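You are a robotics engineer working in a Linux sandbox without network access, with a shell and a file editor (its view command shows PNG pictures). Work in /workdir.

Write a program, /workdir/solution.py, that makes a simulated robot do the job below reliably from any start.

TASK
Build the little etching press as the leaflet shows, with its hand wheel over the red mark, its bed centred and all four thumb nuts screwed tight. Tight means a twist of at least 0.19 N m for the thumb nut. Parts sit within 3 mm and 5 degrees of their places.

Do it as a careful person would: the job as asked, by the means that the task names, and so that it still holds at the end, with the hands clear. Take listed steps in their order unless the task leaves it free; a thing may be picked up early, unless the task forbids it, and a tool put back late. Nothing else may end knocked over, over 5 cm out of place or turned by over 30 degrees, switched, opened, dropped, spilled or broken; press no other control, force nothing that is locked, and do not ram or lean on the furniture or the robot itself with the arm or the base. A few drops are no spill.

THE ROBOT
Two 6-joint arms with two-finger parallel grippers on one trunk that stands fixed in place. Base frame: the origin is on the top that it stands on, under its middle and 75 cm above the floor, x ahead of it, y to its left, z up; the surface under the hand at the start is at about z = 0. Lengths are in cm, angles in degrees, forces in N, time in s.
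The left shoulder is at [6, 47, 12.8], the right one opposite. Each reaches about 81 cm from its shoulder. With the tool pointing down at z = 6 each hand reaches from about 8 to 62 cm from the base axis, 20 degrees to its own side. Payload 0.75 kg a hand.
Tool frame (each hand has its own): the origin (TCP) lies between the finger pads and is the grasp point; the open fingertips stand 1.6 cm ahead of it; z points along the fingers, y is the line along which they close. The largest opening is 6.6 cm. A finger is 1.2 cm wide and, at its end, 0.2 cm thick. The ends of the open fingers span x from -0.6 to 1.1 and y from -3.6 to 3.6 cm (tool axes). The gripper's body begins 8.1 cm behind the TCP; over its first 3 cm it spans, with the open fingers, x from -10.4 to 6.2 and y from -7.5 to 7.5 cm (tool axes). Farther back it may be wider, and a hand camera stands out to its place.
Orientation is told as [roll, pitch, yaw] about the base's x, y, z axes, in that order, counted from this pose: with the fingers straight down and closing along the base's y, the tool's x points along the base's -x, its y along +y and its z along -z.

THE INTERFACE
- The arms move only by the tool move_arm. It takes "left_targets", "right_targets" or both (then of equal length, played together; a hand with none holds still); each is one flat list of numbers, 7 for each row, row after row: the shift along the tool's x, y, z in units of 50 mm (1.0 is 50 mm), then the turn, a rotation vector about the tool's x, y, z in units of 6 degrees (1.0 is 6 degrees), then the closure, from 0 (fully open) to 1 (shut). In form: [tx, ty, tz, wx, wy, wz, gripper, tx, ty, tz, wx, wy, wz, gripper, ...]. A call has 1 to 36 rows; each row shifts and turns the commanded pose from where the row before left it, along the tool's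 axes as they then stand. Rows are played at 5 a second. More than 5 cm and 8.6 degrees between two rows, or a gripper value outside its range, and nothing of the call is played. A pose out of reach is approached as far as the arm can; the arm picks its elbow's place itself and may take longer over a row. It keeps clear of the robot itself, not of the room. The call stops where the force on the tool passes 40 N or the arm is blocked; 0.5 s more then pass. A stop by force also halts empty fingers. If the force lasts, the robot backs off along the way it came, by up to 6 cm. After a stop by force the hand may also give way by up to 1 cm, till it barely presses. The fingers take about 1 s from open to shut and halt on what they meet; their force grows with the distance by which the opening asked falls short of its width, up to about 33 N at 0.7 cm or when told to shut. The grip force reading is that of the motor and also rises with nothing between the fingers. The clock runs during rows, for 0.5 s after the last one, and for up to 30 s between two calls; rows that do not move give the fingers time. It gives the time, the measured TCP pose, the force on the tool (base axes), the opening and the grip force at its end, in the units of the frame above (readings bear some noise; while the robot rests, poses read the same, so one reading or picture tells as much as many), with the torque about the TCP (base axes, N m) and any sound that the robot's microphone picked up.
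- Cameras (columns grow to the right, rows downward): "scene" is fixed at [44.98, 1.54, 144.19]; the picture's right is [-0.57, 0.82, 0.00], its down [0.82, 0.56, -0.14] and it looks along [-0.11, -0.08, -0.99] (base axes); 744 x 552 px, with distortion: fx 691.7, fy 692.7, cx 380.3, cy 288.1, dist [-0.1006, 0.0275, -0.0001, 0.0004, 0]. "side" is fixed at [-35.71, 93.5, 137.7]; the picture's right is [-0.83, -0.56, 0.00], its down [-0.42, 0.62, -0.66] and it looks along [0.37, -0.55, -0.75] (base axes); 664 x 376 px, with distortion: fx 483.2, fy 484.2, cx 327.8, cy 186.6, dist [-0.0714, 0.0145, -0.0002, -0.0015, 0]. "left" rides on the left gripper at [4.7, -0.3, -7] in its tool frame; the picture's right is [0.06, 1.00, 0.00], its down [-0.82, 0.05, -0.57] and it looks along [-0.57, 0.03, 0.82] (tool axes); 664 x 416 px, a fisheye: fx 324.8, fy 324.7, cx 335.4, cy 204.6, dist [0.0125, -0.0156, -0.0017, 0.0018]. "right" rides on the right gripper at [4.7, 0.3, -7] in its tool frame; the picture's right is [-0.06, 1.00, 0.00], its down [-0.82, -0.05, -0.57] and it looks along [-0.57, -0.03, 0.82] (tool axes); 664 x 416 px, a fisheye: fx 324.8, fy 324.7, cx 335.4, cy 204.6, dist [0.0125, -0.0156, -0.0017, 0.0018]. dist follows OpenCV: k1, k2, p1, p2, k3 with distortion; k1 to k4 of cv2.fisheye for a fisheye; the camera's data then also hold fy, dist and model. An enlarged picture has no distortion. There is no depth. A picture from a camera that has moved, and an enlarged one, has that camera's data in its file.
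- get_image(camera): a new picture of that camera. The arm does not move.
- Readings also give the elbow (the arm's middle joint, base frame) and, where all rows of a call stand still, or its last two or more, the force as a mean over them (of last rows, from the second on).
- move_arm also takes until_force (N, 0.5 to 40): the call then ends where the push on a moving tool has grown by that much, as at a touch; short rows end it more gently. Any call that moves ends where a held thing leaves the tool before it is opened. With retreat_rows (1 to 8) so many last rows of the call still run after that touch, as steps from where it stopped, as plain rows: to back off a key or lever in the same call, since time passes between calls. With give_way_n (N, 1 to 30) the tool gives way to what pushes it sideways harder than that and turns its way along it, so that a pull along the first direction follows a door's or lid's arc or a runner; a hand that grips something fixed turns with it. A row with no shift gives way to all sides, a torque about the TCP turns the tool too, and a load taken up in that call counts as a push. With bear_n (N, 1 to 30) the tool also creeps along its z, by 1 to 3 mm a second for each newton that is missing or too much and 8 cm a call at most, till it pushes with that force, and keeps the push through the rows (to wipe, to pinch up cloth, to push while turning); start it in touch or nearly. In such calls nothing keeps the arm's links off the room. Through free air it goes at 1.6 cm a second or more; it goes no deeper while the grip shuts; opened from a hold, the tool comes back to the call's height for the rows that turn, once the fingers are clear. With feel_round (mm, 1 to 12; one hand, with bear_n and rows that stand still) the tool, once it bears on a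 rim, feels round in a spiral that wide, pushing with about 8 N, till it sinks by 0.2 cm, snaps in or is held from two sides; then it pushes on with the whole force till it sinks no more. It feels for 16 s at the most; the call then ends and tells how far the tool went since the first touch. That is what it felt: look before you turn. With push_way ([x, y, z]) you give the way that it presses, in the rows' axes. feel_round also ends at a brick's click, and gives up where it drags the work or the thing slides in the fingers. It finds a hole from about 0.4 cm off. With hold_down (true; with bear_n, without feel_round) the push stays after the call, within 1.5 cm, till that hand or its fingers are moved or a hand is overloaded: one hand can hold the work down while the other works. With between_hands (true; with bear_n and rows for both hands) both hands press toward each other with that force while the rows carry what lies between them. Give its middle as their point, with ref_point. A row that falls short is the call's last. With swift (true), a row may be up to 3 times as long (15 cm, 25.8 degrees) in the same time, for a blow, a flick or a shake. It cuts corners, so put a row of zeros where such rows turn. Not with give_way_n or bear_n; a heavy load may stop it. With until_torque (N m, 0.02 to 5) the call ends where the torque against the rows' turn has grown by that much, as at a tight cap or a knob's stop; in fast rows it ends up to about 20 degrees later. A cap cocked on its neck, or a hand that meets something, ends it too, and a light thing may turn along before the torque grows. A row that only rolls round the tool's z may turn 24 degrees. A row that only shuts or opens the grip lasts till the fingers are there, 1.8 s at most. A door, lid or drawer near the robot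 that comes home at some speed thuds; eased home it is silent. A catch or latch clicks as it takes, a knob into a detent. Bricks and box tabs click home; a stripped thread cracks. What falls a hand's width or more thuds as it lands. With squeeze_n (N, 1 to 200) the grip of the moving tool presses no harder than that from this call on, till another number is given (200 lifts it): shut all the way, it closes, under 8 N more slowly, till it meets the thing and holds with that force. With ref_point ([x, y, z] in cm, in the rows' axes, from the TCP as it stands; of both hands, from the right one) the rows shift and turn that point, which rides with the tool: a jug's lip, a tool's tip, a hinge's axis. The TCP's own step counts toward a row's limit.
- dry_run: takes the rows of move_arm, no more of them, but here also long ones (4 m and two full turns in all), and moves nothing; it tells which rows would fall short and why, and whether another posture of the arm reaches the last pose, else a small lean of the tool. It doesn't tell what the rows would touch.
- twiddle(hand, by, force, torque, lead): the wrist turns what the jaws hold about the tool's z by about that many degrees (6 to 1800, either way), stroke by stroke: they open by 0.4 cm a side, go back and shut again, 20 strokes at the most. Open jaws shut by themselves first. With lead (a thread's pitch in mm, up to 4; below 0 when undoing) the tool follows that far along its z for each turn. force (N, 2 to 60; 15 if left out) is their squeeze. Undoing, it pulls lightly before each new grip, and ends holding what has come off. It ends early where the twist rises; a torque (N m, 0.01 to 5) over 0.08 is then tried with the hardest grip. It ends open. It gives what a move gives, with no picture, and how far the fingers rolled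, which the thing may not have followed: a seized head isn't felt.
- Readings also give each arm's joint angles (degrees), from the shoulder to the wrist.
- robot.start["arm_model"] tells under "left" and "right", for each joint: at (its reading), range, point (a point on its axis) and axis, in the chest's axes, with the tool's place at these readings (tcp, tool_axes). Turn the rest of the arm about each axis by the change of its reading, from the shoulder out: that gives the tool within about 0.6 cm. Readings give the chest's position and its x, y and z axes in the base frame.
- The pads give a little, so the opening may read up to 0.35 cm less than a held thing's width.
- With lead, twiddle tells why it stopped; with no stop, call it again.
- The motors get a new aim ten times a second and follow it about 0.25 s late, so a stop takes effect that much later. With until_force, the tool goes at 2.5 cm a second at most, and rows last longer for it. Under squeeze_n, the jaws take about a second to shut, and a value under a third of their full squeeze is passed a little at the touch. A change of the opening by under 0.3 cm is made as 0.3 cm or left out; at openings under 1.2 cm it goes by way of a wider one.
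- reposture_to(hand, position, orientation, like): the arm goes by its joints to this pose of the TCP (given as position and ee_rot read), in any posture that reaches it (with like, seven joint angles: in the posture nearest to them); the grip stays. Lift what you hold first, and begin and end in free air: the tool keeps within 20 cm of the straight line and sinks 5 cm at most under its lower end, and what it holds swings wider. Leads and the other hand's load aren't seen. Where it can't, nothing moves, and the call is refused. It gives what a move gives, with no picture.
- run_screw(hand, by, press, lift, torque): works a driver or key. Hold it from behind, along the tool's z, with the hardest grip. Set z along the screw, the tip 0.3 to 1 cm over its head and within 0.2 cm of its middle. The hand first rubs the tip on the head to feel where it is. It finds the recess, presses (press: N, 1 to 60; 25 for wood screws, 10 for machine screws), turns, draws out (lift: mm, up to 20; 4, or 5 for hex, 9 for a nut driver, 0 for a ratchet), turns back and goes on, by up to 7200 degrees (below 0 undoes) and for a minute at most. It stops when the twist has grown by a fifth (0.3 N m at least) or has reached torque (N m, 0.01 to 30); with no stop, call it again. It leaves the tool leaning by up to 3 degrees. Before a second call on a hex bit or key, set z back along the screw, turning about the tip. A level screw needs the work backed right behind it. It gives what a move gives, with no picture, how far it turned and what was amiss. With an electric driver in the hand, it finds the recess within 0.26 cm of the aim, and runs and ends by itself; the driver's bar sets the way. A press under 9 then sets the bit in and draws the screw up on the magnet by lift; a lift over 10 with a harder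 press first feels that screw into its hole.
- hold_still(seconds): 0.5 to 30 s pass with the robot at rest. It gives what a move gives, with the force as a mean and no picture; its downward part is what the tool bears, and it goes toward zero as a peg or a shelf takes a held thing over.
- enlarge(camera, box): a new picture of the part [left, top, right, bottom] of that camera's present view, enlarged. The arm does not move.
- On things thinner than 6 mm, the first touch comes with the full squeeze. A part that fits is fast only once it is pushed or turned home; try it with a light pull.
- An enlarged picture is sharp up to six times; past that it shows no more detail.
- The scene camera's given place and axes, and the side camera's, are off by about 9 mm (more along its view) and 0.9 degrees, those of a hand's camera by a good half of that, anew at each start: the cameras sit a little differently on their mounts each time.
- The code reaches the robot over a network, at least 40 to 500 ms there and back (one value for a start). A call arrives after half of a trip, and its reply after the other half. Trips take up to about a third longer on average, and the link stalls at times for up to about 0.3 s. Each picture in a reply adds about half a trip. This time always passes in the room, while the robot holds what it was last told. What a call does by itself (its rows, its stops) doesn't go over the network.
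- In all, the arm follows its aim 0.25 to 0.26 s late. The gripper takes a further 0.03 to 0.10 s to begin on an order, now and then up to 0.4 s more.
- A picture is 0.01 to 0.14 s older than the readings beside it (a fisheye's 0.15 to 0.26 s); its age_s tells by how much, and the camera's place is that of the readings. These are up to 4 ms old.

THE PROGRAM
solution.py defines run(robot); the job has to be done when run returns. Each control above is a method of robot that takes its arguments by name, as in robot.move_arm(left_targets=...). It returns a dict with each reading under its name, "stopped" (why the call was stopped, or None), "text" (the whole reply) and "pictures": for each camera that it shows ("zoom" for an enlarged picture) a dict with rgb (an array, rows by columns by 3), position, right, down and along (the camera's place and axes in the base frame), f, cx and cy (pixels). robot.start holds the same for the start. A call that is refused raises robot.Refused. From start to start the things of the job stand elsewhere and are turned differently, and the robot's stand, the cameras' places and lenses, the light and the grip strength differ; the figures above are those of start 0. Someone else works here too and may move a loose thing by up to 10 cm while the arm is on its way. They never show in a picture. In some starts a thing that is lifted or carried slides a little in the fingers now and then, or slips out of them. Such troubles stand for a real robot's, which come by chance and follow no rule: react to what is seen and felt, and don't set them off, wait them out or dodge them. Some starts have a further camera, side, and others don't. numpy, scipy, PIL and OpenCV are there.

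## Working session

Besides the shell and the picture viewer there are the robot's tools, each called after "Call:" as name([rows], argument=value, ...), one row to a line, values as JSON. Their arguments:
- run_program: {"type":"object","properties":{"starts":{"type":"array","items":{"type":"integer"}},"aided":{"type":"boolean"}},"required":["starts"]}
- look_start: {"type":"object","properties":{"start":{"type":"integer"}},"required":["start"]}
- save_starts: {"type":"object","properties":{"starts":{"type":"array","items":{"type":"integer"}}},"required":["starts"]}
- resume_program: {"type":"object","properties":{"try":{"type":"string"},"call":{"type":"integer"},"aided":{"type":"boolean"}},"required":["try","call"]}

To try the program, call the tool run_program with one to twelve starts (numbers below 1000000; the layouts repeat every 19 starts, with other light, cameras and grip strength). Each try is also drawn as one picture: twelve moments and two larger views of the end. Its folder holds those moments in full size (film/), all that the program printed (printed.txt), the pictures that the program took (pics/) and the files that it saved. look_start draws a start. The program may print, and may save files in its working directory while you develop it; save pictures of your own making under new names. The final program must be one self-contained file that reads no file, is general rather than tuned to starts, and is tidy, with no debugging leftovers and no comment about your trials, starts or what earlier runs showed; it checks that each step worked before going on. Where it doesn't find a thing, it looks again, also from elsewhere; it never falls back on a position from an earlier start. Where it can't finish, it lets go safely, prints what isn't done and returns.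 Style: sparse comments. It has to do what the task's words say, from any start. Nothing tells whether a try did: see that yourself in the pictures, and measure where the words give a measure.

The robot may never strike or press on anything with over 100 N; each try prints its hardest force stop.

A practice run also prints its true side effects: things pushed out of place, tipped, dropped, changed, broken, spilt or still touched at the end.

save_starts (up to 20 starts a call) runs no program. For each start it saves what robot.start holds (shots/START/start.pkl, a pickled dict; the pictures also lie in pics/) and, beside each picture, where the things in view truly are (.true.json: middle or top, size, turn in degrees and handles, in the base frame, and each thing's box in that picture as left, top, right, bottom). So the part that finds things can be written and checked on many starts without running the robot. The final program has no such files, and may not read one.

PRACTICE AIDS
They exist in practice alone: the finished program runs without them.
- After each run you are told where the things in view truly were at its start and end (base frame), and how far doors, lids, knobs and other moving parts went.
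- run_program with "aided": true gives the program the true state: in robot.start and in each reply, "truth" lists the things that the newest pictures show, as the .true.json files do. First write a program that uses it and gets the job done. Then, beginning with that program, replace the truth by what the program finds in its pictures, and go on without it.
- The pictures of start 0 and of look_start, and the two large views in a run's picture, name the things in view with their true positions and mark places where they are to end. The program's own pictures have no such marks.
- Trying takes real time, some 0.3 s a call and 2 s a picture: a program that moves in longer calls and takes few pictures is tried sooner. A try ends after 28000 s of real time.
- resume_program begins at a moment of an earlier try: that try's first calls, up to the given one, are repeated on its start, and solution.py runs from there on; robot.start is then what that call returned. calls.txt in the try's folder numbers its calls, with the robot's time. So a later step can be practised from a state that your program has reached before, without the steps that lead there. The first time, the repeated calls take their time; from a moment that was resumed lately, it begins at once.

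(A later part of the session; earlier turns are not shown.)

```bash
cd /workdir; cat src/60_job.py
```

```text
# ---------------------------------------------------------------- the job

class Unfinished(Exception):
    """The job cannot go on."""


class Load:
    """What a hand holds; grasp is the tool's pose in the part's frame."""

    def __init__(self, arm, thing, grasp, width):
        self.arm, self.thing, self.grasp, self.width = arm, thing, grasp, width

    @property
    def pose(self):
        return self.arm.pose @ inv(self.grasp)


class Job:
    def __init__(self, robot):
        self.link = Link(robot)
        self.arms = [Arm(self.link, name) for name in ("left", "right")]
        self.space = Space(self.arms)
        self.seats = leaflet()
        self.seat, self.load, self.out = None, None, set(self.arms)
        self.looked, self.fitted = None, None    # what was seen from where the hand now is; a part let go at its seat
        self.error = frame()    # from where the base should be to where it was seen from there
        self.failures, self.doubts = [], []    # tool poses that did not work; places where no part was to be had

    # moving about

    def carried(self, arm):
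        shape = hand_shape(round(arm.read("grip_width"), 1))
        if self.load and self.load.arm is arm:
            shape = Shape().include(shape).include(self.load.thing.shape, inv(self.load.grasp))
        return shape

    def nearest(self, point):
        return min(self.arms, key=lambda arm: norm(point - arm.shoulder))

    def travel(self, arm, T):
        for other in self.out - {arm}:
            self.park(other)
        self.out.add(arm)
        self.go(arm, T)

    def go(self, arm, T):
        goal = arm.body.joints(T)[0]
        path = self.space.route(arm, self.carried(arm), goal) if np.isfinite(goal).all() else None
        if path is None:
            raise Stopped("no free way")
        arm.bias[:] = 0
        arm.follow(path)

    def park(self, arm):
        self.go(arm, frame((33, 42 * arm.side, 25), DOWN))
        self.out.discard(arm)

    def back_off(self, arm):
        """Up, and away from the arm's foot, as far as the arm reaches or till it is over everything."""
        arm.order, T = None, arm.pose
        lowest, out = apply(T, self.carried(arm).hull)[:, 2].min(), (T[:3, 3] - arm.shoulder) * [1, 1, 0]
        up = Z + 0.6 * unit(out) * (norm(out) < 17)
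        path = arm.body.joints([shifted(T, h * up) for h in np.arange(0.5, max(CRUISE - lowest, 1), 0.5)])
        path = path[np.cumprod(path[:, 2] > 12) > 0]
        with contextlib.suppress(Stopped):
            if len(path):
                arm.follow(path, 1.5)

    # looking round

    def vantage(self, arm, point, spin, out, aside):
        for lean in range(0, 40, 5):
            R = rot(Z * heading(point - arm.shoulder)) @ rot([aside, -out - lean, 0]) @ rot(Z * spin) @ DOWN
            T = frame(point - R @ (arm.body.camera[:3, 3] + [-8, 0, 22.5]), R)
            T[2, 3] = max(T[2, 3], 17.5)
            if self.space.room(arm, arm.body.joints(T))[0] > 0 and self.space.clearance(self.carried(arm), T)[0] > 1:
                return T
        raise Stopped("no such view")

    def spot_base(self, view):
        """Looks for the base where it is expected, and else by its red mark."""
        fits, eye, press = [], view.T[:3, 3], self.space.press()
        held = [(self.load.thing.shape, self.load.pose)] if self.load else []
        for _ in range(0 if self.space.B is None else 3):
            fits.append(Fit([view], press, self.space.B, loose(0.5, 2.5), eye, held))
            if fits[-1].score > 0.55:
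                break
        else:
            chart = Chart([view])
            for (x, y, yaw), more in itertools.product(chart.guesses(MARK, MARK.rests[0], chart.shown, 4), (0, 180)):
                T = frame((x, y, PLATE), rot(Z * (yaw + more))) @ frame(6.8 * Y)
                fits.append(Fit([view], press, T, loose((0.5, 0.5, 1), (3, 3, 6)), np.array([x, y, PLATE]), held))
        for fit in sorted(fits, key=lambda fit: -fit.score)[:1]:
            fit = Fit([view], press, fit.T, loose(0.5, 2.0), eye, held, search=False)
            if fit.score > 0.5 and fit.count > 90:
                return fit
        return None

    def circle_base(self, arm):
        """Views of the base from one side after another, each with its fit or None."""
        angles = [(0, 5, 0), (70, 30, 0), (140, 15, 25), (60, 10, -25), (-60, 35, 15), (-130, 10, -20), (-50, 10, 28)]
        for i, (spin, out, aside) in enumerate(angles + list(RNG.uniform((-150, 0, -28), (150, 35, 28), (14, 3)))):
            guess = np.array([32, 6 * arm.side, PLATE]) + min(i, 6) * RNG.uniform(-2, 2, 3) * [1, 2, 0]
            try:
                self.travel(arm, self.vantage(arm, (guess if self.space.B is None else self.space.B[:3, 3]) + 3 * Z, spin, out, aside))
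            except Stopped:
                continue
            view = arm.look()
            yield view, self.spot_base(view)
        raise Unfinished("the press's base was not found")

    def calibrate(self, arm):
        """Learns the arm's true geometry from the base. Returns the views."""
        space, views, settled = self.space, [], self.space.B is not None
        for view, fit in self.circle_base(arm):
            views.append(view)
            if fit:
                if space.B is None:
                    space.rebase(fit.T)
                space.B = arm.body.learn(view.q, view.T, fit, space.B, settled)
            if arm.body.agreed >= 7:
                return [arm.mount(view, view.q) for view in views]

    def survey(self, arm, cells, views=(), height=23):
        """Takes pictures till all the cells have been seen well."""
        space, views = self.space, list(views)

        def worth(view):
            return ramp(view.sharpness(cells, space.stand + space.placed()[:1]), 0.55, 0.8)

        seen, options, chosen = np.max([np.zeros(len(cells))] + [worth(view) for view in views], 0), [], []
        for cell in cells[RNG.integers(len(cells), size=260)]:
            R = rot(Z * heading(cell - arm.shoulder)) @ rot(Y * RNG.uniform(-12, 25)) @ rot(Z * RNG.uniform(0, 360)) @ DOWN
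            reach = np.clip(norm((cell - arm.shoulder)[:2]) + RNG.uniform(-8, 8), 22, 46)
            T = frame(arm.shoulder * [1, 1, 0] + reach * unit((cell - arm.shoulder) * [1, 1, 0]) + height * Z, R)
            q = arm.body.joints(T)[0]
            if space.room(arm, q)[0] > 0.5 and space.clearance(hand_shape(OPEN), T)[0] > 1:
                options.append((T, worth(arm.mount(arm.lens, q))))
        while options and len(chosen) < 9:
            T, gain = max(options, key=lambda option: np.maximum(option[1] - seen, 0).sum())
            if np.maximum(gain - seen, 0).sum() < 3:
                break
            chosen.append(T)
            seen = np.maximum(seen, gain)
        while chosen:
            T = chosen.pop(np.argmin(norm((arm.body.joints(chosen) - arm.q) * [2, 1, 1, 1, 1, 1])))
            try:
                self.travel(arm, T)
                views.append(arm.look())
            except Stopped:
                self.back_off(arm)
        return views

    def cells(self, arm):
        P = np.array([(x, y, 1.0) for x in range(0, 57, 2) for y in range(-59, 60, 2)])
        return P[(P[:, 1] * arm.side > -8) & (self.space.stand[0][0].distance(P * [1, 1, 0.3]) > 0.5)
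                 & ((P[:, 0] > 10) | (np.abs(P[:, 1]) < 45)) & self.space.table[Chart.cell(P)]]

    def note(self, chart, kind, least=0.3, area=True):
        """Adds the parts of a kind that the chart shows in the area and that are not known yet."""
        space = self.space
        area &= space.table & chart.clear & (chart.grid[..., 0] > -1) & (sum(norm(chart.grid - p) < 1.5 for p in self.doubts) < 2)
        for form in filter(None, (kind.cradled, kind)):
            missing = kind.count - sum(thing.kind is kind for thing in space.things)
            known = space.placed() + space.cradles() * (form is kind)
            for fit in chart.find(form, missing, area, space.heights, known) if missing else ():
                if fit.worth > least:
                    space.things.append(Thing(kind, fit.T, form is not kind))
                    reach = apply(fit.T, kind.shape.hull)
                    space.far, space.outer = max(space.far, reach[:, 0].max() + 2), max(space.outer, np.abs(reach[:, 1]).max() + 4.5)

    def explore(self):
        views = []
        for arm in self.arms:
            arm.grip(OPEN)
        for arm in self.arms[::-1]:
            views += self.survey(arm, self.cells(arm), self.calibrate(arm))
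        self.stock(Chart(views))

    def stock(self, chart):
        space = self.space
        space.table, space.mat = chart.ground(space.B)
        space.rebase(space.B)
        for kind in KINDS:
            self.note(chart, kind)

    def search(self, kind, near=None):
        """Looks for a missing part, first round where it was and then everywhere. Returns whether one was found."""
        space = self.space
        known = sum(thing.kind is kind for thing in space.things)
        middle = O if near is None else near
        arms = sorted(self.arms, key=lambda arm: norm(middle - arm.shoulder))
        rounds = [(arm, height, 200, least) for height, least in ((22, 0.42), (18, 0.33)) for arm in arms]
        for arm, height, radius, least in [(arms[0], 18, 14, 0.4)] * (near is not None) + rounds:
            cells = self.cells(arm)
            cells = cells[norm(cells - middle) < radius]
            if len(cells):
                arm.grip(OPEN)
                self.note(Chart(self.survey(arm, cells, height=height)), kind, least, norm(Chart.grid - middle) < radius + 4)
            if sum(thing.kind is kind for thing in space.things) > known:
                return True
        return False

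    def lost(self, thing):
        self.space.take(thing)
        self.doubts.append(thing.T[:3, 3] * [1, 1, 0])
        self.search(thing.kind, self.doubts[-1])

    # close looks

    def sides(self, point):
        """Brings a hand's camera to one view of a point after another."""
        arm = self.nearest(point)
        for spin, out, aside in RNG.uniform((-150, -5, -15), (150, 20, 15), (12, 3)):
            try:
                self.travel(arm, self.vantage(arm, point, spin, out, aside))
            except Stopped:
                self.back_off(arm)
            else:
                yield arm

    def refind(self, arm, thing):
        """Renews a loose part's pose from the hand's camera."""
        space, kind = self.space, thing.kind
        arm.grip(OPEN)
        views, others = arm.study(apply(thing.T, kind.shape.hull)), space.placed([thing])
        if space.on_base(thing):
            fits = [Fit(views, kind.shape, thing.T, loose(0.25, 3.0), others=others)]
        else:
            near = space.table & (norm(Chart.grid - thing.T[:3, 3] * [1, 1, 0]) < 3.5)
            fits = Chart(views).find(kind.cradled if thing.cradled else kind, 1, near, space.heights, others, thing.T)
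        for fit in fits:
            if (fit.score - 0.25) * np.sqrt(fit.count) > (1.0 if norm((fit.T - thing.T)[:3, 3]) < 0.35 else 1.9):
                turned = kind is TOP and fit.T[:3, 1] @ thing.T[:3, 1] < 0    # the wheel can be out of view
                thing.T = fit.T @ frame(R=HALF[int(turned)])
                return
        if space.on_base(thing):
            self.fitted = thing
        else:
            self.lost(thing)

    def base_seen(self, arm, views):
        """The motion from where the base should be to where these views put it. A base that has slid is followed."""
        space = self.space
        held = [(self.load.thing.shape, self.load.pose)] if self.load else []

        def close():
            return Fit(views, BASE.shape, space.B, loose(0.06, 0.2), views[0].T[:3, 3], space.placed()[1:] + held, search=False)

        fit = close()
        if fit.score < 0.47 and fit.count > 30:
            wide = Fit(views, space.press(), space.B, loose((0.5, 0.5, 0.05), (0.15, 0.15, 2.5)), others=held)
            space.rebase((wide if wide.score > 0.47 else next(fit for _, fit in self.circle_base(arm) if fit)).T)
            fit = close()
        return fit.T @ inv(space.B) if fit.score > 0.35 else frame()

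    def inspect(self):
        """Renews the pose of the load in the fingers. Returns the views, or None if it is not seen there."""
        load, arm = self.load, self.load.arm
        shape, pad = load.thing.shape, apply(arm.pose, (PAD, 0, 0.9))
        views = arm.study(apply(load.pose, shape.hull))
        fits = [Fit(views, shape, load.pose, loose((0.2, 0.08, 0.2), (1.5, 3, 1.5), arm.pose), pad)]
        for tip in (0, 12, -12, 25, -25, 40, -40) * (fits[0].score < 0.5):
            T = twist(np.r_[O, arm.pose[:3, 1] * tip], pad) @ load.pose
            fits.append(Fit(views, shape, T, loose((0.7, 0.1, 0.4), (2, 6, 2), arm.pose), pad))
        best = max(fits, key=lambda fit: fit.score)
        if best.score < 0.35:
            return None
        load.grasp = inv(best.T) @ arm.pose
        return views

    def check_seat(self):
        """Looks, from more sides if need be, whether the part has come to rest in its seat, or else where it is."""
        space, seat, thing, views = self.space, self.seat, self.fitted, []
        thing.T = space.B @ seat.T
        for i, arm in zip(range(3), itertools.chain(list(self.out), self.sides(thing.T[:3, 3]))):
            arm.grip(OPEN)
            views += arm.study(apply(thing.T, thing.shape.hull))
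            error = self.base_seen(arm, views[-2:])
            for view in views[-2:]:
                view.T = inv(error) @ view.T
            others = space.placed([thing])
            best = Fit(views, thing.shape, thing.T, loose(seat.play, 0.7), others=others)
            if best.score < 0.6:
                rivals = [Fit(views, thing.shape, shifted(thing.T, rise * Z), loose((0.2, 0.2, 0.3), 4.0), others=others)
                          for rise in np.arange(0, seat.entry + 0.7, 0.6)]
                rivals = [fit for fit in rivals if fit.score > best.score + 0.07 and fit.T[2, 3] > best.T[2, 3] - 0.15]
                best = max(rivals + [best], key=lambda fit: fit.score * fit.count / (fit.count + 12))
            if best.count > 30 and best.score > 0.45 - 0.05 * i and (np.abs(gap(inv(thing.T) @ best.T, frame())) <= seat.slack).all():
                self.fitted, thing.seated, seat.thing = None, True, thing
                return
        self.fitted, thing.T = None, best.T
        if best.score < 0.42:
            self.lost(thing)

    def measure(self, arm, thing, prior):
        """Renews the pose of a part in the press. Gives its place in the base's frame."""
        views = arm.study(apply(thing.T, thing.shape.hull))
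        error = self.base_seen(arm, views)
        fit = Fit(views, thing.shape, error @ thing.T, prior, others=[(other, error @ T) for other, T in self.space.placed([thing])])
        if fit.score < 0.35:
            raise Stopped(f"the {thing.kind.name} is not seen")
        thing.T = inv(error) @ fit.T
        return fit.T[:3, 3], (inv(self.space.B) @ thing.T)[:3, 3]

    # handling

    def holds(self):
        """Whether the load is still between the fingers; if not, it is looked for."""
        load = self.load
        if load.arm.read("grip_width") > load.width - 0.75:
            return True
        self.load, load.thing.T = None, load.pose
        self.back_off(load.arm)
        if norm((self.space.B @ self.seat.T - load.thing.T)[:2, 3]) < 2:
            self.space.things.append(load.thing)
            self.fitted = load.thing
        else:
            self.search(load.thing.kind, load.thing.T[:3, 3] * [1, 1, 0])
        return False

    def pick(self, move):
        arm, thing = move.arm, move.stop.thing
        tips = corners((0, -move.opening / 2, TIP), (1, move.opening / 2, TIP))
        arm.grip(move.opening)
        top = min(apply(thing.T, thing.shape.hull)[:, 2].max() - apply(move.above(0), tips)[:, 2].min(), 3.0)
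        arm.lower(move.above(top + 0.5), tips, 2.0)
        arm.settle(move.above(top + 0.5), tips, (0.15, 0.15, 0.3))
        if all(arm.lower(move.above(height), tips, 1.0) for height in [top - 1] * int(top > move.rise + 1.8) + [move.rise]):
            arm.settle(move.above(move.rise), tips, (0.25, 0.25, 0.15), 2)
            if abs(arm.grip(0) + 0.1 - move.width) < 0.45:
                held = inv(arm.pose) @ thing.T
                held[1, 3] = 0
                self.load = Load(arm, thing, inv(held), move.width)
                self.space.take(thing)
        if not self.load:
            self.failures.append((arm, move.above(0)))
            arm.grip(move.opening)
        arm.bias[:] = 0
        arm.glide(move.hover, 1.2)
        thing.misses += not self.load
        if thing.misses > 2 and not self.load:
            self.lost(thing)

    def release(self, move):
        load, self.load = self.load, None
        load.thing.T = load.pose
        self.space.things.append(load.thing)
        load.arm.grip(move.opening)
        load.arm.bias[:] = 0
        here = load.arm.pose
        load.arm.glide(shifted(here, (move.hover[2, 3] - here[2, 3]) * Z), 1.2)

    def put_down(self, move):
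        arm, hull = move.arm, apply(inv(move.tool), self.load.thing.shape.hull)
        if arm.lower(move.above(2.4), hull, 2.0) and arm.lower(move.above(0.9), hull, 1.5):
            arm.settle(move.above(0.9), hull, (0.3, 0.3, 0.25))
            arm.lower(move.above(-0.15), hull, 0.6)
        self.release(move)

    def set_aside(self):
        move = Plan(self.space, self.seat, [], self.load, []).aside()
        self.travel(move.arm, move.hover)
        self.put_down(move)

    def insert(self, move):
        """Lines the load up over its seat, lowers it by steps and lets it go. Where it catches on the way, it is lifted and tried again."""
        arm, seat, shape = move.arm, self.seat, self.load.thing.shape
        low = apply(move.pose, shape.hull)[:, 2] < move.pose[2, 3] - 0.2
        points = apply(inv(move.tool), shape.hull[low] * [0.75, 0.75, 1])

        def at(height, aside=O):
            return shifted(self.error @ move.above(height), aside)

        steps = [*np.arange(seat.entry - 1, move.rise + 0.3, -2.0), move.rise]
        arm.lower(at(seat.entry + 0.35), points, 1.5)
        arm.settle(at(seat.entry + 0.35), points, (0.07, 0.07, 0.22), 12)
        if arm.lower(at(steps.pop(0)), points, 0.4):
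            for aside in [O, O, *circle(O, Z, 0.08, 3)[0]]:
                while steps and arm.lower(at(steps[0], aside), points, 0.6):
                    steps.pop(0)
                if not steps:
                    if seat.kind in (BLOCK, BAR):    # their play on the posts goes outward, away from the rollers' ends
                        arm.glide(at(move.rise, 0.035 * seat.T[1, 3] * self.space.B[:3, 1]))
                    self.fitted = self.load.thing
                    return self.release(move)
                arm.bias[:] = 0
                arm.glide(at((arm.pose - at(0))[2, 3] + 0.6), 0.8)
                arm.settle(at((arm.pose - at(0))[2, 3]), points, (0.07, 0.07, 0.3), 3)
        self.failures.append((arm, move.above(0)))
        arm.bias[:] = 0
        arm.glide(move.hover, 1.2)

    def approach(self, move):
        """Goes over a stop and looks at the part to be taken, or at the one in the hand."""
        arm = move.arm
        self.travel(arm, move.hover)
        self.looked = move.stop.thing or self.load
        if not self.load:
            self.refind(arm, self.looked)
        elif self.holds():
            views = self.inspect()
            self.error = self.base_seen(arm, views) if views and move.stop.seat else frame()
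            self.load.thing.misses += not views
            if not views and self.load.thing.misses % 2:
                self.set_aside()

    def step(self):
        """Does the next thing toward filling the seat."""
        space, seat = self.space, self.seat
        if self.load and not self.holds():
            return
        if self.fitted:
            return self.check_seat()
        things = [thing for thing in space.things if thing.kind is seat.kind and not thing.seated]
        if not self.load and not things:
            if len(self.doubts) > 7 or not self.search(seat.kind):
                raise Unfinished(f"no {seat.kind.name} was found that the fingers can take")
            return
        things = list(filter(space.on_base, things)) or things
        moves = Plan(space, seat, things, self.load, self.failures).moves
        if not moves and not self.load and self.looked is not things[0]:
            self.looked = things[0]
            return [self.refind(arm, things[0]) for arm in itertools.islice(self.sides(things[0].T[:3, 3]), 1)]
        awkward = not moves and not self.load and seat.kind.small
        if awkward:    # a small part can be taken from any side, as if it stood upright, and laid in the open
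            things[0].T = frame(things[0].T[:3, 3])
            moves = Plan(space, seat, things, None, self.failures).moves
        if not moves:
            return self.set_aside() if self.load else self.lost(things[0])
        move = moves[0]
        try:
            if self.looked is not (move.stop.thing or self.load) or not alike(move.hover, move.arm.pose):
                return self.approach(move)
            self.looked = None
            (self.pick if not self.load else self.insert if move.stop.seat else self.put_down)(move)
        except Stopped:
            self.failures.append((move.arm, move.above(0)))
            raise
        if self.load and awkward:
            self.set_aside()

    def fill(self, seat):
        """Brings a part to its seat, a step at a time, and plans anew after each look."""
        self.seat, self.failures, self.doubts = seat, [], []
        for _ in range(70):
            try:
                self.step()
            except Stopped:
                self.looked = None
                for arm in self.out:
                    self.back_off(arm)
            if seat.thing:
                return
            if len(self.doubts) > 9:
                break
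        raise Unfinished(f"a {seat.kind.name} could not be put in its place")

    def tighten(self, seat):
        """Turns a nut down stroke by stroke, slowly for the last two turns, till it has taken well over the twist asked for."""
        nut, twist_wanted, wrung = seat.thing, 0.36, False
        arm = self.nearest(nut.T[:3, 3])
        R = rot(Z * (heading(nut.T[:3, 3] - arm.shoulder) + 150)) @ DOWN
        for _ in range(30):
            try:
                arm.grip(3.8)
                if norm((arm.pose - nut.T)[:2, 3]) < 0.5:
                    arm.roll(-150 - arm.q[5])
                else:
                    self.back_off(arm)
                    self.travel(arm, frame(nut.T[:3, 3] + 4 * Z, R))
                middle, place = self.measure(arm, nut, loose((0.1, 0.1, 0.2), 1.0))
                height = place[2] - NUT_SEAT
                if wrung and height < 0.15:
                    seat.tight = True
                    return self.back_off(arm)
                T = frame(middle + 1.3 * Z - 0.1 * R[:, 0], R)
                if norm((arm.pose - T)[:2, 3]) > 1 or (arm.pose - T)[2, 3] > 0.6 and not arm.lower(T, [O], 1.5):
                    raise Stopped("the fingers are not round the nut")
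                arm.settle(T, [O], (0.12, 0.12, 0.15))
                by, pace = (285, 23.9) if height > 0.2 else (175, 5)
                if abs(arm.grip(0) - 2.25) < 0.3 and not arm.roll(by, pace, until_torque=0.2):
                    wrung = any(arm.roll(3) and arm.read("ft_torque")[2] > twist_wanted for _ in range(12))
                    twist_wanted = max(twist_wanted - 0.03, 0.28)
            except Stopped:
                arm.grip(3.8)
                self.back_off(arm)
        raise Unfinished("a thumb nut would not go tight")

    def centre_bed(self):
        """Looks whether the bed is still centred, and else slides it back by its near end."""
        space, bed = self.space, next(seat.thing for seat in self.seats if seat.kind is BED)
        arm, tips = self.nearest(space.B[:3, 3]), [TIP * Z]
        for _ in range(6):
            end = space.B @ frame((-8.5, 0, 5.95), DOWN)
            try:
                arm.grip(OPEN)
                self.travel(arm, shifted(end, 8 * Z))
                middle, place = self.measure(arm, bed, loose((0.5, 0.06, 0.05), 0.5, space.B))
                if abs(place[0]) < 0.2:
                    return
                end = shifted(end, middle - apply(space.B, (0, 0, place[2])))
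                arm.lower(shifted(end, 1.3 * Z), tips, 2.0)
                arm.settle(shifted(end, 1.3 * Z), tips, (0.3, 0.12, 0.25))
                if arm.lower(end, tips, 1.0):
                    arm.grip(0)
                    arm.settle(shifted(arm.pose, -place[0] * space.B[:3, 0]), tips, (0.06, 0.3, 0.3))
            except Stopped:
                pass
            arm.grip(OPEN)
            self.back_off(arm)
        raise Unfinished("the bed is not centred")

    def build(self):
        self.explore()
        for seat in self.seats:
            self.fill(seat)
            if seat.kind is NUT:
                self.tighten(seat)
            if seat.kind is BED or seat is self.seats[-1]:
                self.centre_bed()

    def finish(self):
        for _ in range(3):
            with contextlib.suppress(Stopped):
                if self.load:
                    self.set_aside()
        for arm in self.arms * 2:
            try:
                if arm in self.out:
                    self.park(arm)
            except Stopped:
                self.back_off(arm)


def run(robot):
    job = Job(robot)
    try:
        job.build()
    except (Unfinished, Stopped) as trouble:
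        missing = ", ".join(seat.kind.name for seat in job.seats if not seat.thing) or "nothing"
        slack = sum(seat.kind is NUT and not seat.tight for seat in job.seats)
        print(f"Not finished: {trouble}. Not in place: {missing}. Nuts not tight: {slack}.")
    job.finish()
```

```bash
cd /workdir; cat src/10_geom.py src/20_shapes.py
```

```text
"""Builds the little etching press. Lengths are in cm and angles in degrees; poses are 4 x 4 matrices."""
import contextlib
import functools
import itertools

import cv2
import numpy as np
from scipy.linalg import block_diag
from scipy.ndimage import binary_fill_holes
from scipy.optimize import least_squares, linprog
from scipy.spatial import ConvexHull
from scipy.spatial.transform import Rotation

X, Y, Z = np.eye(3)
DOWN = np.diag([-1.0, 1.0, -1.0])
RNG = np.random.default_rng(0)
cv2.setNumThreads(1)


# ---------------------------------------------------------------- geometry

def rot(v):
    return cv2.Rodrigues(np.radians(np.array(v, float)))[0]


def rotvec(R):
    return np.degrees(Rotation.from_matrix(R[:3, :3]).as_rotvec())


def frame(p=(0, 0, 0), R=None):
    T = np.eye(4)
    T[:3, 3] = p
    if R is not None:
        T[:3, :3] = R
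    return T


def inv(T):
    return frame(-T[:3, :3].T @ T[:3, 3], T[:3, :3].T)


def apply(T, P):
    return np.asarray(P, float) @ T[:3, :3].T + T[:3, 3]


def norm(v):
    v = np.asarray(v, float)
    return np.sqrt(np.einsum("...i,...i", v, v))


def unit(v):
    v = np.asarray(v, float)
    return v / (norm(v)[..., None] + 1e-12)


def angle(a, b):
    return np.degrees(np.arccos(np.clip(unit(a) @ unit(b), -1, 1)))


def heading(v):
    return np.degrees(np.arctan2(v[1], v[0]))


def twist(d, pivot):
    """The motion that turns by d[3:6] about pivot and shifts by d[:3]."""
    R = rot(d[3:6])
    return frame(pivot - R @ pivot + d[:3], R)


def gap(A, B):
    """The shift and turn that take pose B to pose A."""
    return np.r_[A[:3, 3] - B[:3, 3], rotvec(A[:3, :3] @ B[:3, :3].T)]


def shifted(T, d):
    return frame(T[:3, 3] + d, T[:3, :3])


def swing(a, b):
    """The least rotation that takes direction a to direction b."""
    n = np.cross(unit(a), unit(b))
    return rot(unit(n) * angle(a, b)) if norm(n) > 1e-9 else np.eye(3)


def between(A, B, step, turn):
    """Poses on the straight way from A to B, without A."""
    d = gap(B, A)
    n = max(1, int(np.ceil(max(norm(d[:3]) / step, norm(d[3:]) / turn))))
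    return [frame(A[:3, 3] + d[:3] * i / n, rot(d[3:] * i / n) @ A[:3, :3]) for i in range(1, n + 1)]


def across(axis):
    a = unit(np.cross(axis, X if abs(axis[0]) < 0.9 else Y))
    return a, np.cross(axis, a)


def circle(centre, axis, r, n):
    a, b = across(unit(axis))
    t = np.arange(n)[:, None] * 2 * np.pi / n
    return centre + r * (a * np.cos(t) + b * np.sin(t)), b * np.cos(t) - a * np.sin(t)


def corners(lo, hi):
    return np.array(list(itertools.product(*zip(lo, hi))), float)


class Shape:
    """A thing's visible edges (sharp ones and outlines of round bodies) and the convex solids that it fills."""

    def __init__(self, spacing=0.25, spin=0):
        self.spacing, self.spin = spacing, spin    # spin: how far its turn about z is always in doubt
        self.edges = np.zeros((0, 8))    # point, tangent, radius of the round body, colour
        self.solids, self.bodies = [], []    # planes with bounding balls; corners with colours
        self.hull, self.skin = np.zeros((2, 0, 3))

    def add(self, P, T, r, colour):
        rows = np.c_[P, np.broadcast_to(T, P.shape), np.full(len(P), r), np.full(len(P), COLOURS.index(colour))]
        self.edges = np.r_[self.edges, rows]

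    def line(self, a, b, colour, r=0.0, spacing=None):
        a, b = np.array(a, float), np.array(b, float)
        n = max(2, int(round(norm(b - a) / (spacing or self.spacing) + 0.13)))
        P = a + (b - a) * (np.arange(n)[:, None] + 0.8) / (n + 0.6)
        for side in ((r, -r) if r else (0,)):
            self.add(P, unit(b - a), side, colour)

    def lines(self, points, colour, **more):
            self.line(a, b, colour, **more)

    def ring(self, centre, axis, r, colour, n=20):
        self.add(*circle(np.array(centre, float), axis, r, n), 0, colour)

    def solid(self, points, colour=None):
        hull, centre = ConvexHull(points), np.mean(points, 0)
        _, first = np.unique(hull.equations.round(5), axis=0, return_index=True)
        self.solids.append((hull.equations[first], centre, norm(points - centre).max()))
        self.bodies.append((points, colour))
        self.hull = np.r_[self.hull, points]
        pairs = {pair for face in hull.simplices for pair in itertools.combinations(sorted(face), 2)}
        skin = np.concatenate([points] + [np.linspace(points[a], points[b], 2 + int(norm(points[a] - points[b]) / 0.4)) for a, b in pairs])
        self.skin = np.r_[self.skin, skin[np.unique(np.round(skin / 0.3), axis=0, return_index=True)[1]]]

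    def box(self, lo, hi, colour=None):
        P = corners(lo, hi)
        self.solid(P, colour)
        for a, b in itertools.combinations(P, 2):
            if colour and np.count_nonzero(a != b) == 1:
                self.line(a, b, colour)
        return self

    def drum(self, a, b, r, colour=None, bevel=0.0, ends=(0, 1), n=20, spacing=None):
        a, b = np.array(a, float), np.array(b, float)
        axis = unit(b - a)
        self.solid(np.r_[circle(a + axis * bevel, axis, r, 12)[0], circle(b - axis * bevel, axis, r, 12)[0]], colour)
        if colour:
            self.line(a + axis * bevel, b - axis * bevel, colour, r, spacing)
            for end in ends:
                self.ring((a, b)[end], axis, r - bevel, colour, n)
        return self

    def include(self, other, T=np.eye(4)):
        E = other.edges.copy()
        E[:, :3], E[:, 3:6] = apply(T, E[:, :3]), E[:, 3:6] @ T[:3, :3].T
        self.edges = np.r_[self.edges, E]
        self.solids += [(planes @ inv(T), apply(T, centre), size) for planes, centre, size in other.solids]
        self.bodies += [(apply(T, points), colour) for points, colour in other.bodies]
        self.hull, self.skin = np.r_[self.hull, apply(T, other.hull)], np.r_[self.skin, apply(T, other.skin)]
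        return self

    def outline(self, eye):
        """Edge points, tangents and colours as seen from eye."""
        P, T, r = self.edges[:, :3], self.edges[:, 3:6], self.edges[:, 6:7]
        sight = eye - P
        sight = sight - T * np.sum(sight * T, 1, keepdims=True)
        lean = np.clip(np.abs(r) / (norm(sight)[:, None] + 1e-9), 0, 1)
        sight = unit(sight)
        return P + r * np.sqrt(1 - lean ** 2) * np.cross(T, sight) + np.abs(r) * lean * sight, T, self.edges[:, 7].astype(int)

    def hides(self, eye, P, margin=-0.04):
        hidden = np.zeros(len(P), bool)
        ray = P - eye
        length = norm(ray)
        for planes, centre, size in self.solids:
            ahead, far = ray @ (centre - eye) / length, norm(centre - eye)
            near = np.flatnonzero((far ** 2 - ahead ** 2 < (size + 0.1) ** 2) & (length > far - size) & ~hidden)
            if len(near):
                rate = planes[:, :3] @ ray[near].T + 1e-12
                t = (margin - planes[:, :3] @ eye - planes[:, 3])[:, None] / rate
                hidden[near] = np.where(rate < 0, t, 0).max(0, initial=0) < np.where(rate > 0, t, 1).min(0, initial=1)
        return hidden

    def distance(self, P, cap=2.0):
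        """About how far each point lies outside the solids."""
        d = np.full(len(P), cap)
        for planes, centre, size in self.solids:
            near = np.flatnonzero(norm(P - centre) < size + cap)
            if len(near):
                d[near] = np.minimum(d[near], (planes[:, :3] @ P[near].T + planes[:, 3:]).max(0))
        return d


# ---------------------------------------------------------------- the kit and the gripper

COLOURS = ("steel", "teal", "red", "gold", "cream", "dark", "wood")
MAT, PLATE = 0.8, 2.0    # heights over the table
POST_TOP, NUT_SEAT = 10.38, 9.25
TIP, OPEN = 1.6, 6.6
PAD = 0.35    # the middle of the pads along the tool's x


def base_shape():
    s = Shape(0.4)
    s.box((-9.93, -7.43, -1.2), (9.93, 7.43, -0.03))
    x, y, r = 9.78, 7.28, 0.19
    s.lines([(x, y, -r), (-x, y, -r), (-x, -y, -r), (x, -y, -r), (x, y, -r)], "dark", r=r, spacing=0.6)
    for a, b in itertools.product((-1, 1), repeat=2):
        foot = np.array([3 * a, 5 * b, 0])
        s.drum(foot, foot + Z * (POST_TOP - 0.1), 0.393)
        s.line(foot + Z * 0.3, foot + Z * (POST_TOP - 0.2), "steel", 0.393)
        s.ring(foot + Z * POST_TOP, Z, 0.3, "steel", 12)
        x, top, floor = 7.5 * a, 4.02, 2.72
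        s.box((x - 1.2, 3 * b, 0), (x + 1.2, 3.8 * b, floor))
        for k in (-1, 1):
            s.box((x + 0.335 * k, 3 * b, 0), (x + 1.2 * k, 3.8 * b, top))
            s.line((x + 1.2 * k, 3 * b, top), (x + 1.2 * k, 3.8 * b, top), "dark")
            for y in (3 * b, 3.8 * b):
                s.lines([(x + 1.2 * k, y, 0), (x + 1.2 * k, y, top), (x + 0.535 * k, y, top)], "dark")
                s.lines([(x, y, floor), (x + 0.335 * k, y, floor), (x + 0.335 * k, y, top - 0.2)], "dark")
    for colour, x0, x1, y0, y1 in (("red", -2.015, 2.015, -7.305, -6.275), ("gold", -9.7, -8.285, -2.505, 2.505)):
        s.lines([(x, y, 0.02) for x, y in ((x0, y0), (x1, y0), (x1, y1), (x0, y1), (x0, y0))], colour, spacing=0.2)
    return s


def notch_shape():
    """A bearing block with no edges but the two across its top."""
    s = Shape()
    s.solid(corners((-4.2, -0.9, -1.5), (4.2, 0.9, 0.2)), "teal")
    for a in (-1, 1):
        s.solid(corners((0.65 * a, -0.9, -1.5), (4.2 * a, 0.9, 1.5)), "teal")
        s.line((0.66 * a, -0.88, 1.35), (0.66 * a, 0.88, 1.35), "teal")
    return s


def block_shape():
    s = notch_shape()
    for a in (-1, 1):
        for z in (-1.485, 1.485):
            s.line((4.185 * a, -0.88, z), (4.185 * a, 0.88, z), "teal")
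            s.ring((3 * a, 0, z), Z, 0.49, "teal")
        for y in (-0.885, 0.885):
            s.lines([(0, y, -1.485), (4.185 * a, y, -1.485), (4.185 * a, y, 1.485), (0.85 * a, y, 1.485)], "teal")
            s.line((0.65 * a, y, 0.5), (0.65 * a, y, 1.3), "teal")
            s.line((0, y, 0.2), (0.35 * a, y, 0.2), "teal")
    return s


def bar_shape():
    s = Shape()
    s.box((-4.2, -0.9, -0.5), (4.2, 0.9, 0.5), "cream")
    for a, b in itertools.product((-1, 1), repeat=2):
        s.ring((3 * a, 0, 0.5 * b), Z, 0.48, "cream")
    return s


def bed_shape():
    s = Shape(0.4)
    s.box((-10, -2.9, -0.6), (10, 2.9, 0.6), "cream")
    return s


def sleeve_shape():
    s = Shape(0.15)
    s.drum(-0.7 * Z, 0.7 * Z, 0.8, "steel", n=28)
    for z in (-0.7, 0.7):
        s.ring(z * Z, Z, 0.45, "steel")
    return s


def nut_shape():
    s = Shape(0.15, spin=10)
    s.solid(np.r_[circle(-0.15 * Z, Z, 1.25, 12)[0], circle(0.85 * Z, Z, 1.25, 12)[0]], "gold")
    s.drum(-0.85 * Z, -0.15 * Z, 0.8, "gold", ends=(0,))
    for rim, hole in ((-0.15, -0.85), (0.85, 0.85)):
        s.lines(circle(rim * Z, Z, 1.25, 12)[0][np.arange(13) % 12], "gold")
        s.ring(hole * Z, Z, 0.43, "gold")
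    return s


def roller_shape(r, half, axle, end, colour, wheel=False):
    s = Shape()
    s.drum(-half * Y, half * Y, r, colour, 0.2)
    s.drum(half * Y, end * Y, axle, "steel", ends=(1,), n=12)
    s.drum(-half * Y, -(7.9 if wheel else end) * Y, axle, "steel", ends=() if wheel else (1,), n=12)
    if wheel:
        s.drum(-7.9 * Y, -9.2 * Y, 2.8, "red", 0.15, n=36)
    return s


def cradle_shape(gap, y, height):
    s = Shape(0.14)
    for a, b in itertools.product((-1, 1), repeat=2):
        y0, y1 = (y - 0.4) * b, (y + 0.4) * b
        s.solid(corners((gap * a, y0, -height), (1.4 * a, y1, 0.3)), "wood")
        s.lines([((gap + 0.2) * a, y0, 0.3), (1.4 * a, y0, 0.3), (1.4 * a, y1, 0.3), ((gap + 0.2) * a, y1, 0.3)], "wood")
    return s


@functools.lru_cache(None)
def finger_shape(opening):
    s = Shape()
    sections = ((TIP, -0.2, 0.9, 0, 0.2), (-4, -2, 2.2, 0.45, 2.4), (-5, -2.4, 2.8, 0.5, 2.5), (-7.7, -2, 2.4, 0.4, 2.6))
    for k in (-1, 1):
        s.solid(np.array([(x, k * (opening / 2 + y), z) for z, x0, x1, y0, y1 in sections for x in (x0, x1) for y in (y0, y1)]))
    return s


@functools.lru_cache(None)
def hand_shape(opening):
    s = Shape().include(finger_shape(opening))
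    s.box((-2.1, -7.6, -10.4), (2.5, 7.6, -7.6))
    s.box((4, -1.3, -9.3), (6.4, 1.3, -6.7))
    s.box((-10.6, -2.4, -15.3), (-3, 2.4, -10))
    s.box((-3.4, -3.4, -23), (3.4, 3.4, -9.3))
    return s


class Kind:
    """A sort of part: how it can lie, which turns leave it the same, and how the fingers can take it."""

    def __init__(self, name, count, shape, rests, turns, grips=(), cradle=None):
        self.name, self.count, self.shape, self.cradle = name, count, shape, cradle
        self.small = norm(shape.hull).max() < 2
        self.cradled = cradle and Kind(name, count, Shape().include(shape).include(cradle), [O], turns)
        self.rests = [rot(v) for v in rests]
        self.turns = np.array([frame(R=R) for R in turns])
        self.grasps, self.widths = [], []
        for (axis, width, point, depth), lean, flip in itertools.product(grips, range(0, 360, 9), (1, -1)):
            z = rot(axis * lean) @ (X if axis[2] else Z)
            x = np.cross(flip * axis, z)
            self.grasps.append(frame(point + z * (depth - TIP) - x * PAD, np.c_[x, flip * axis, z]))
            self.widths.append(width)

    def lying(self, rest, x, y, floor, yaw):
        return frame((x, y, floor - (self.shape.hull @ rest[2]).min()), rot(Z * yaw) @ rest)

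    def yaws(self, rest, step):
        """The turns on the table that give different poses."""
        same = [heading(R[:, 0]) % 360 for R in rest @ self.turns[:, :3, :3] @ rest.T if R[2, 2] > 0.999]
        return np.arange(0, min([a for a in same if a > 1] + [360]) - 1, step)


O = np.zeros(3)
HALF = [rot(Z * a) for a in (0, 180)]
ROUND = [rot(Z * a) for a in range(0, 360, 15)]
BASE = Kind("base", 1, base_shape(), [O], HALF[:1])
MARK = Kind("red mark", 1, Shape().box((-2, -0.5, 0), (2, 0.5, 0.1), "red"), [O], HALF)
BLOCK = Kind("bearing block", 4, block_shape(), [O, 90 * X, 90 * Y], HALF,
             [(Y, 1.8, O, 0.8), (Z, 3.0, 1.75 * X, 0.6), (Z, 3.0, -1.75 * X, 0.6)])
BAR = Kind("bridge bar", 2, bar_shape(), [O, 90 * X, 90 * Y], HALF + [R @ rot(180 * X) for R in HALF],
           [(Y, 1.8, O, 0.38), (Y, 1.8, 1.6 * X, 0.38), (Y, 1.8, -1.6 * X, 0.38), (Z, 1.0, O, 0.6)])
BED = Kind("bed", 1, bed_shape(), [O], HALF, [(Y, 5.8, O, 0.3)])
SLEEVE = Kind("sleeve", 4, sleeve_shape(), [O, 90 * Y], ROUND + [R @ rot(180 * Y) for R in ROUND], [(Y, 1.55, O, 0.55)])
NUT = Kind("thumb nut", 4, nut_shape(), [O, 90 * Y, 180 * Y], ROUND, [(Y, 2.4, 0.3 * Z, 0.8)])
LOWER = Kind("lower roller", 1, roller_shape(1.5, 4, 0.6, 6, "steel"), [O], HALF, [(X, 3.0, O, 0.7)], cradle_shape(0.65, 5, 1.8))
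THIN = Kind("thin roller", 2, roller_shape(0.79, 2.85, 0.3, 3.87, "gold"), [O], HALF, [(X, 1.6, O, 0.55)], cradle_shape(0.35, 3.4, 1.2))
TOP = Kind("top roller", 1, roller_shape(1.5, 4, 0.6, 6, "steel", True), [-6 * X], HALF[:1], [(X, 3.0, -Y, 0.8)], cradle_shape(0.65, 5, 3.1))
NOTCH = notch_shape()
KINDS = (TOP, BED, BLOCK, BAR, THIN, NUT, LOWER, SLEEVE)


class Thing:
    """A part, where it was last seen."""

    def __init__(self, kind, T, cradled=False):
        self.kind, self.shape, self.T, self.cradled = kind, kind.shape, T, cradled
        self.seated, self.misses = False, 0


class Seat:
    """A part's place in the base's frame, and how far above it the part first meets the press.

    A seated part is usually within play of that place; one that is seen within slack of it (shifts and turns) can be nowhere else."""

    def __init__(self, kind, x, y, z, entry=None, play=0.05, slack=(0.24, 0.24, 0.24, 3.5, 3.5, 3.5)):
        self.kind, self.T, self.threaded, self.play, self.slack = kind, frame((x, y, z)), entry is None, play, slack
        self.thing, self.tight = None, False
        over_posts = POST_TOP - z - kind.shape.hull[:, 2].min()
        self.entry, self.lift = over_posts if entry is None else entry, over_posts + 1.4


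def leaflet():
    posts, in_slots = list(itertools.product((-3, 3), (-5, 5))), (0.3, 0.8, 0.8, 7, 180, 3)
    return [*(Seat(BLOCK, 0, y, 1.5) for y in (-5, 5)),
            Seat(LOWER, 0, 0, 2.3, 2.2, 0.03, in_slots),
            *(Seat(THIN, x, 0, 3.0, 1.8, slack=in_slots) for x in (-7.5, 7.5)),
            *(Seat(SLEEVE, x, y, 3.7, slack=(0.3, 0.3, 0.45, 8, 8, 180)) for x, y in posts),
            Seat(BED, 0, 0, 4.4, 0.25, (0.3, 0.06, 0.05), (1.0, 0.3, 0.22, 2.5, 1.5, 2)),
            *(Seat(BLOCK, 0, y, 5.9) for y in (-5, 5)),
            Seat(TOP, 0, 0, 6.7, 2.2, 0.03, in_slots),
            *(Seat(BAR, 0, y, 7.9) for y in (-5, 5)),
            *(Seat(NUT, x, y, NUT_SEAT + 0.8, play=(0.05, 0.05, 0.2), slack=(0.24, 0.24, 0.5, 6, 6, 180)) for x, y in posts)]
```

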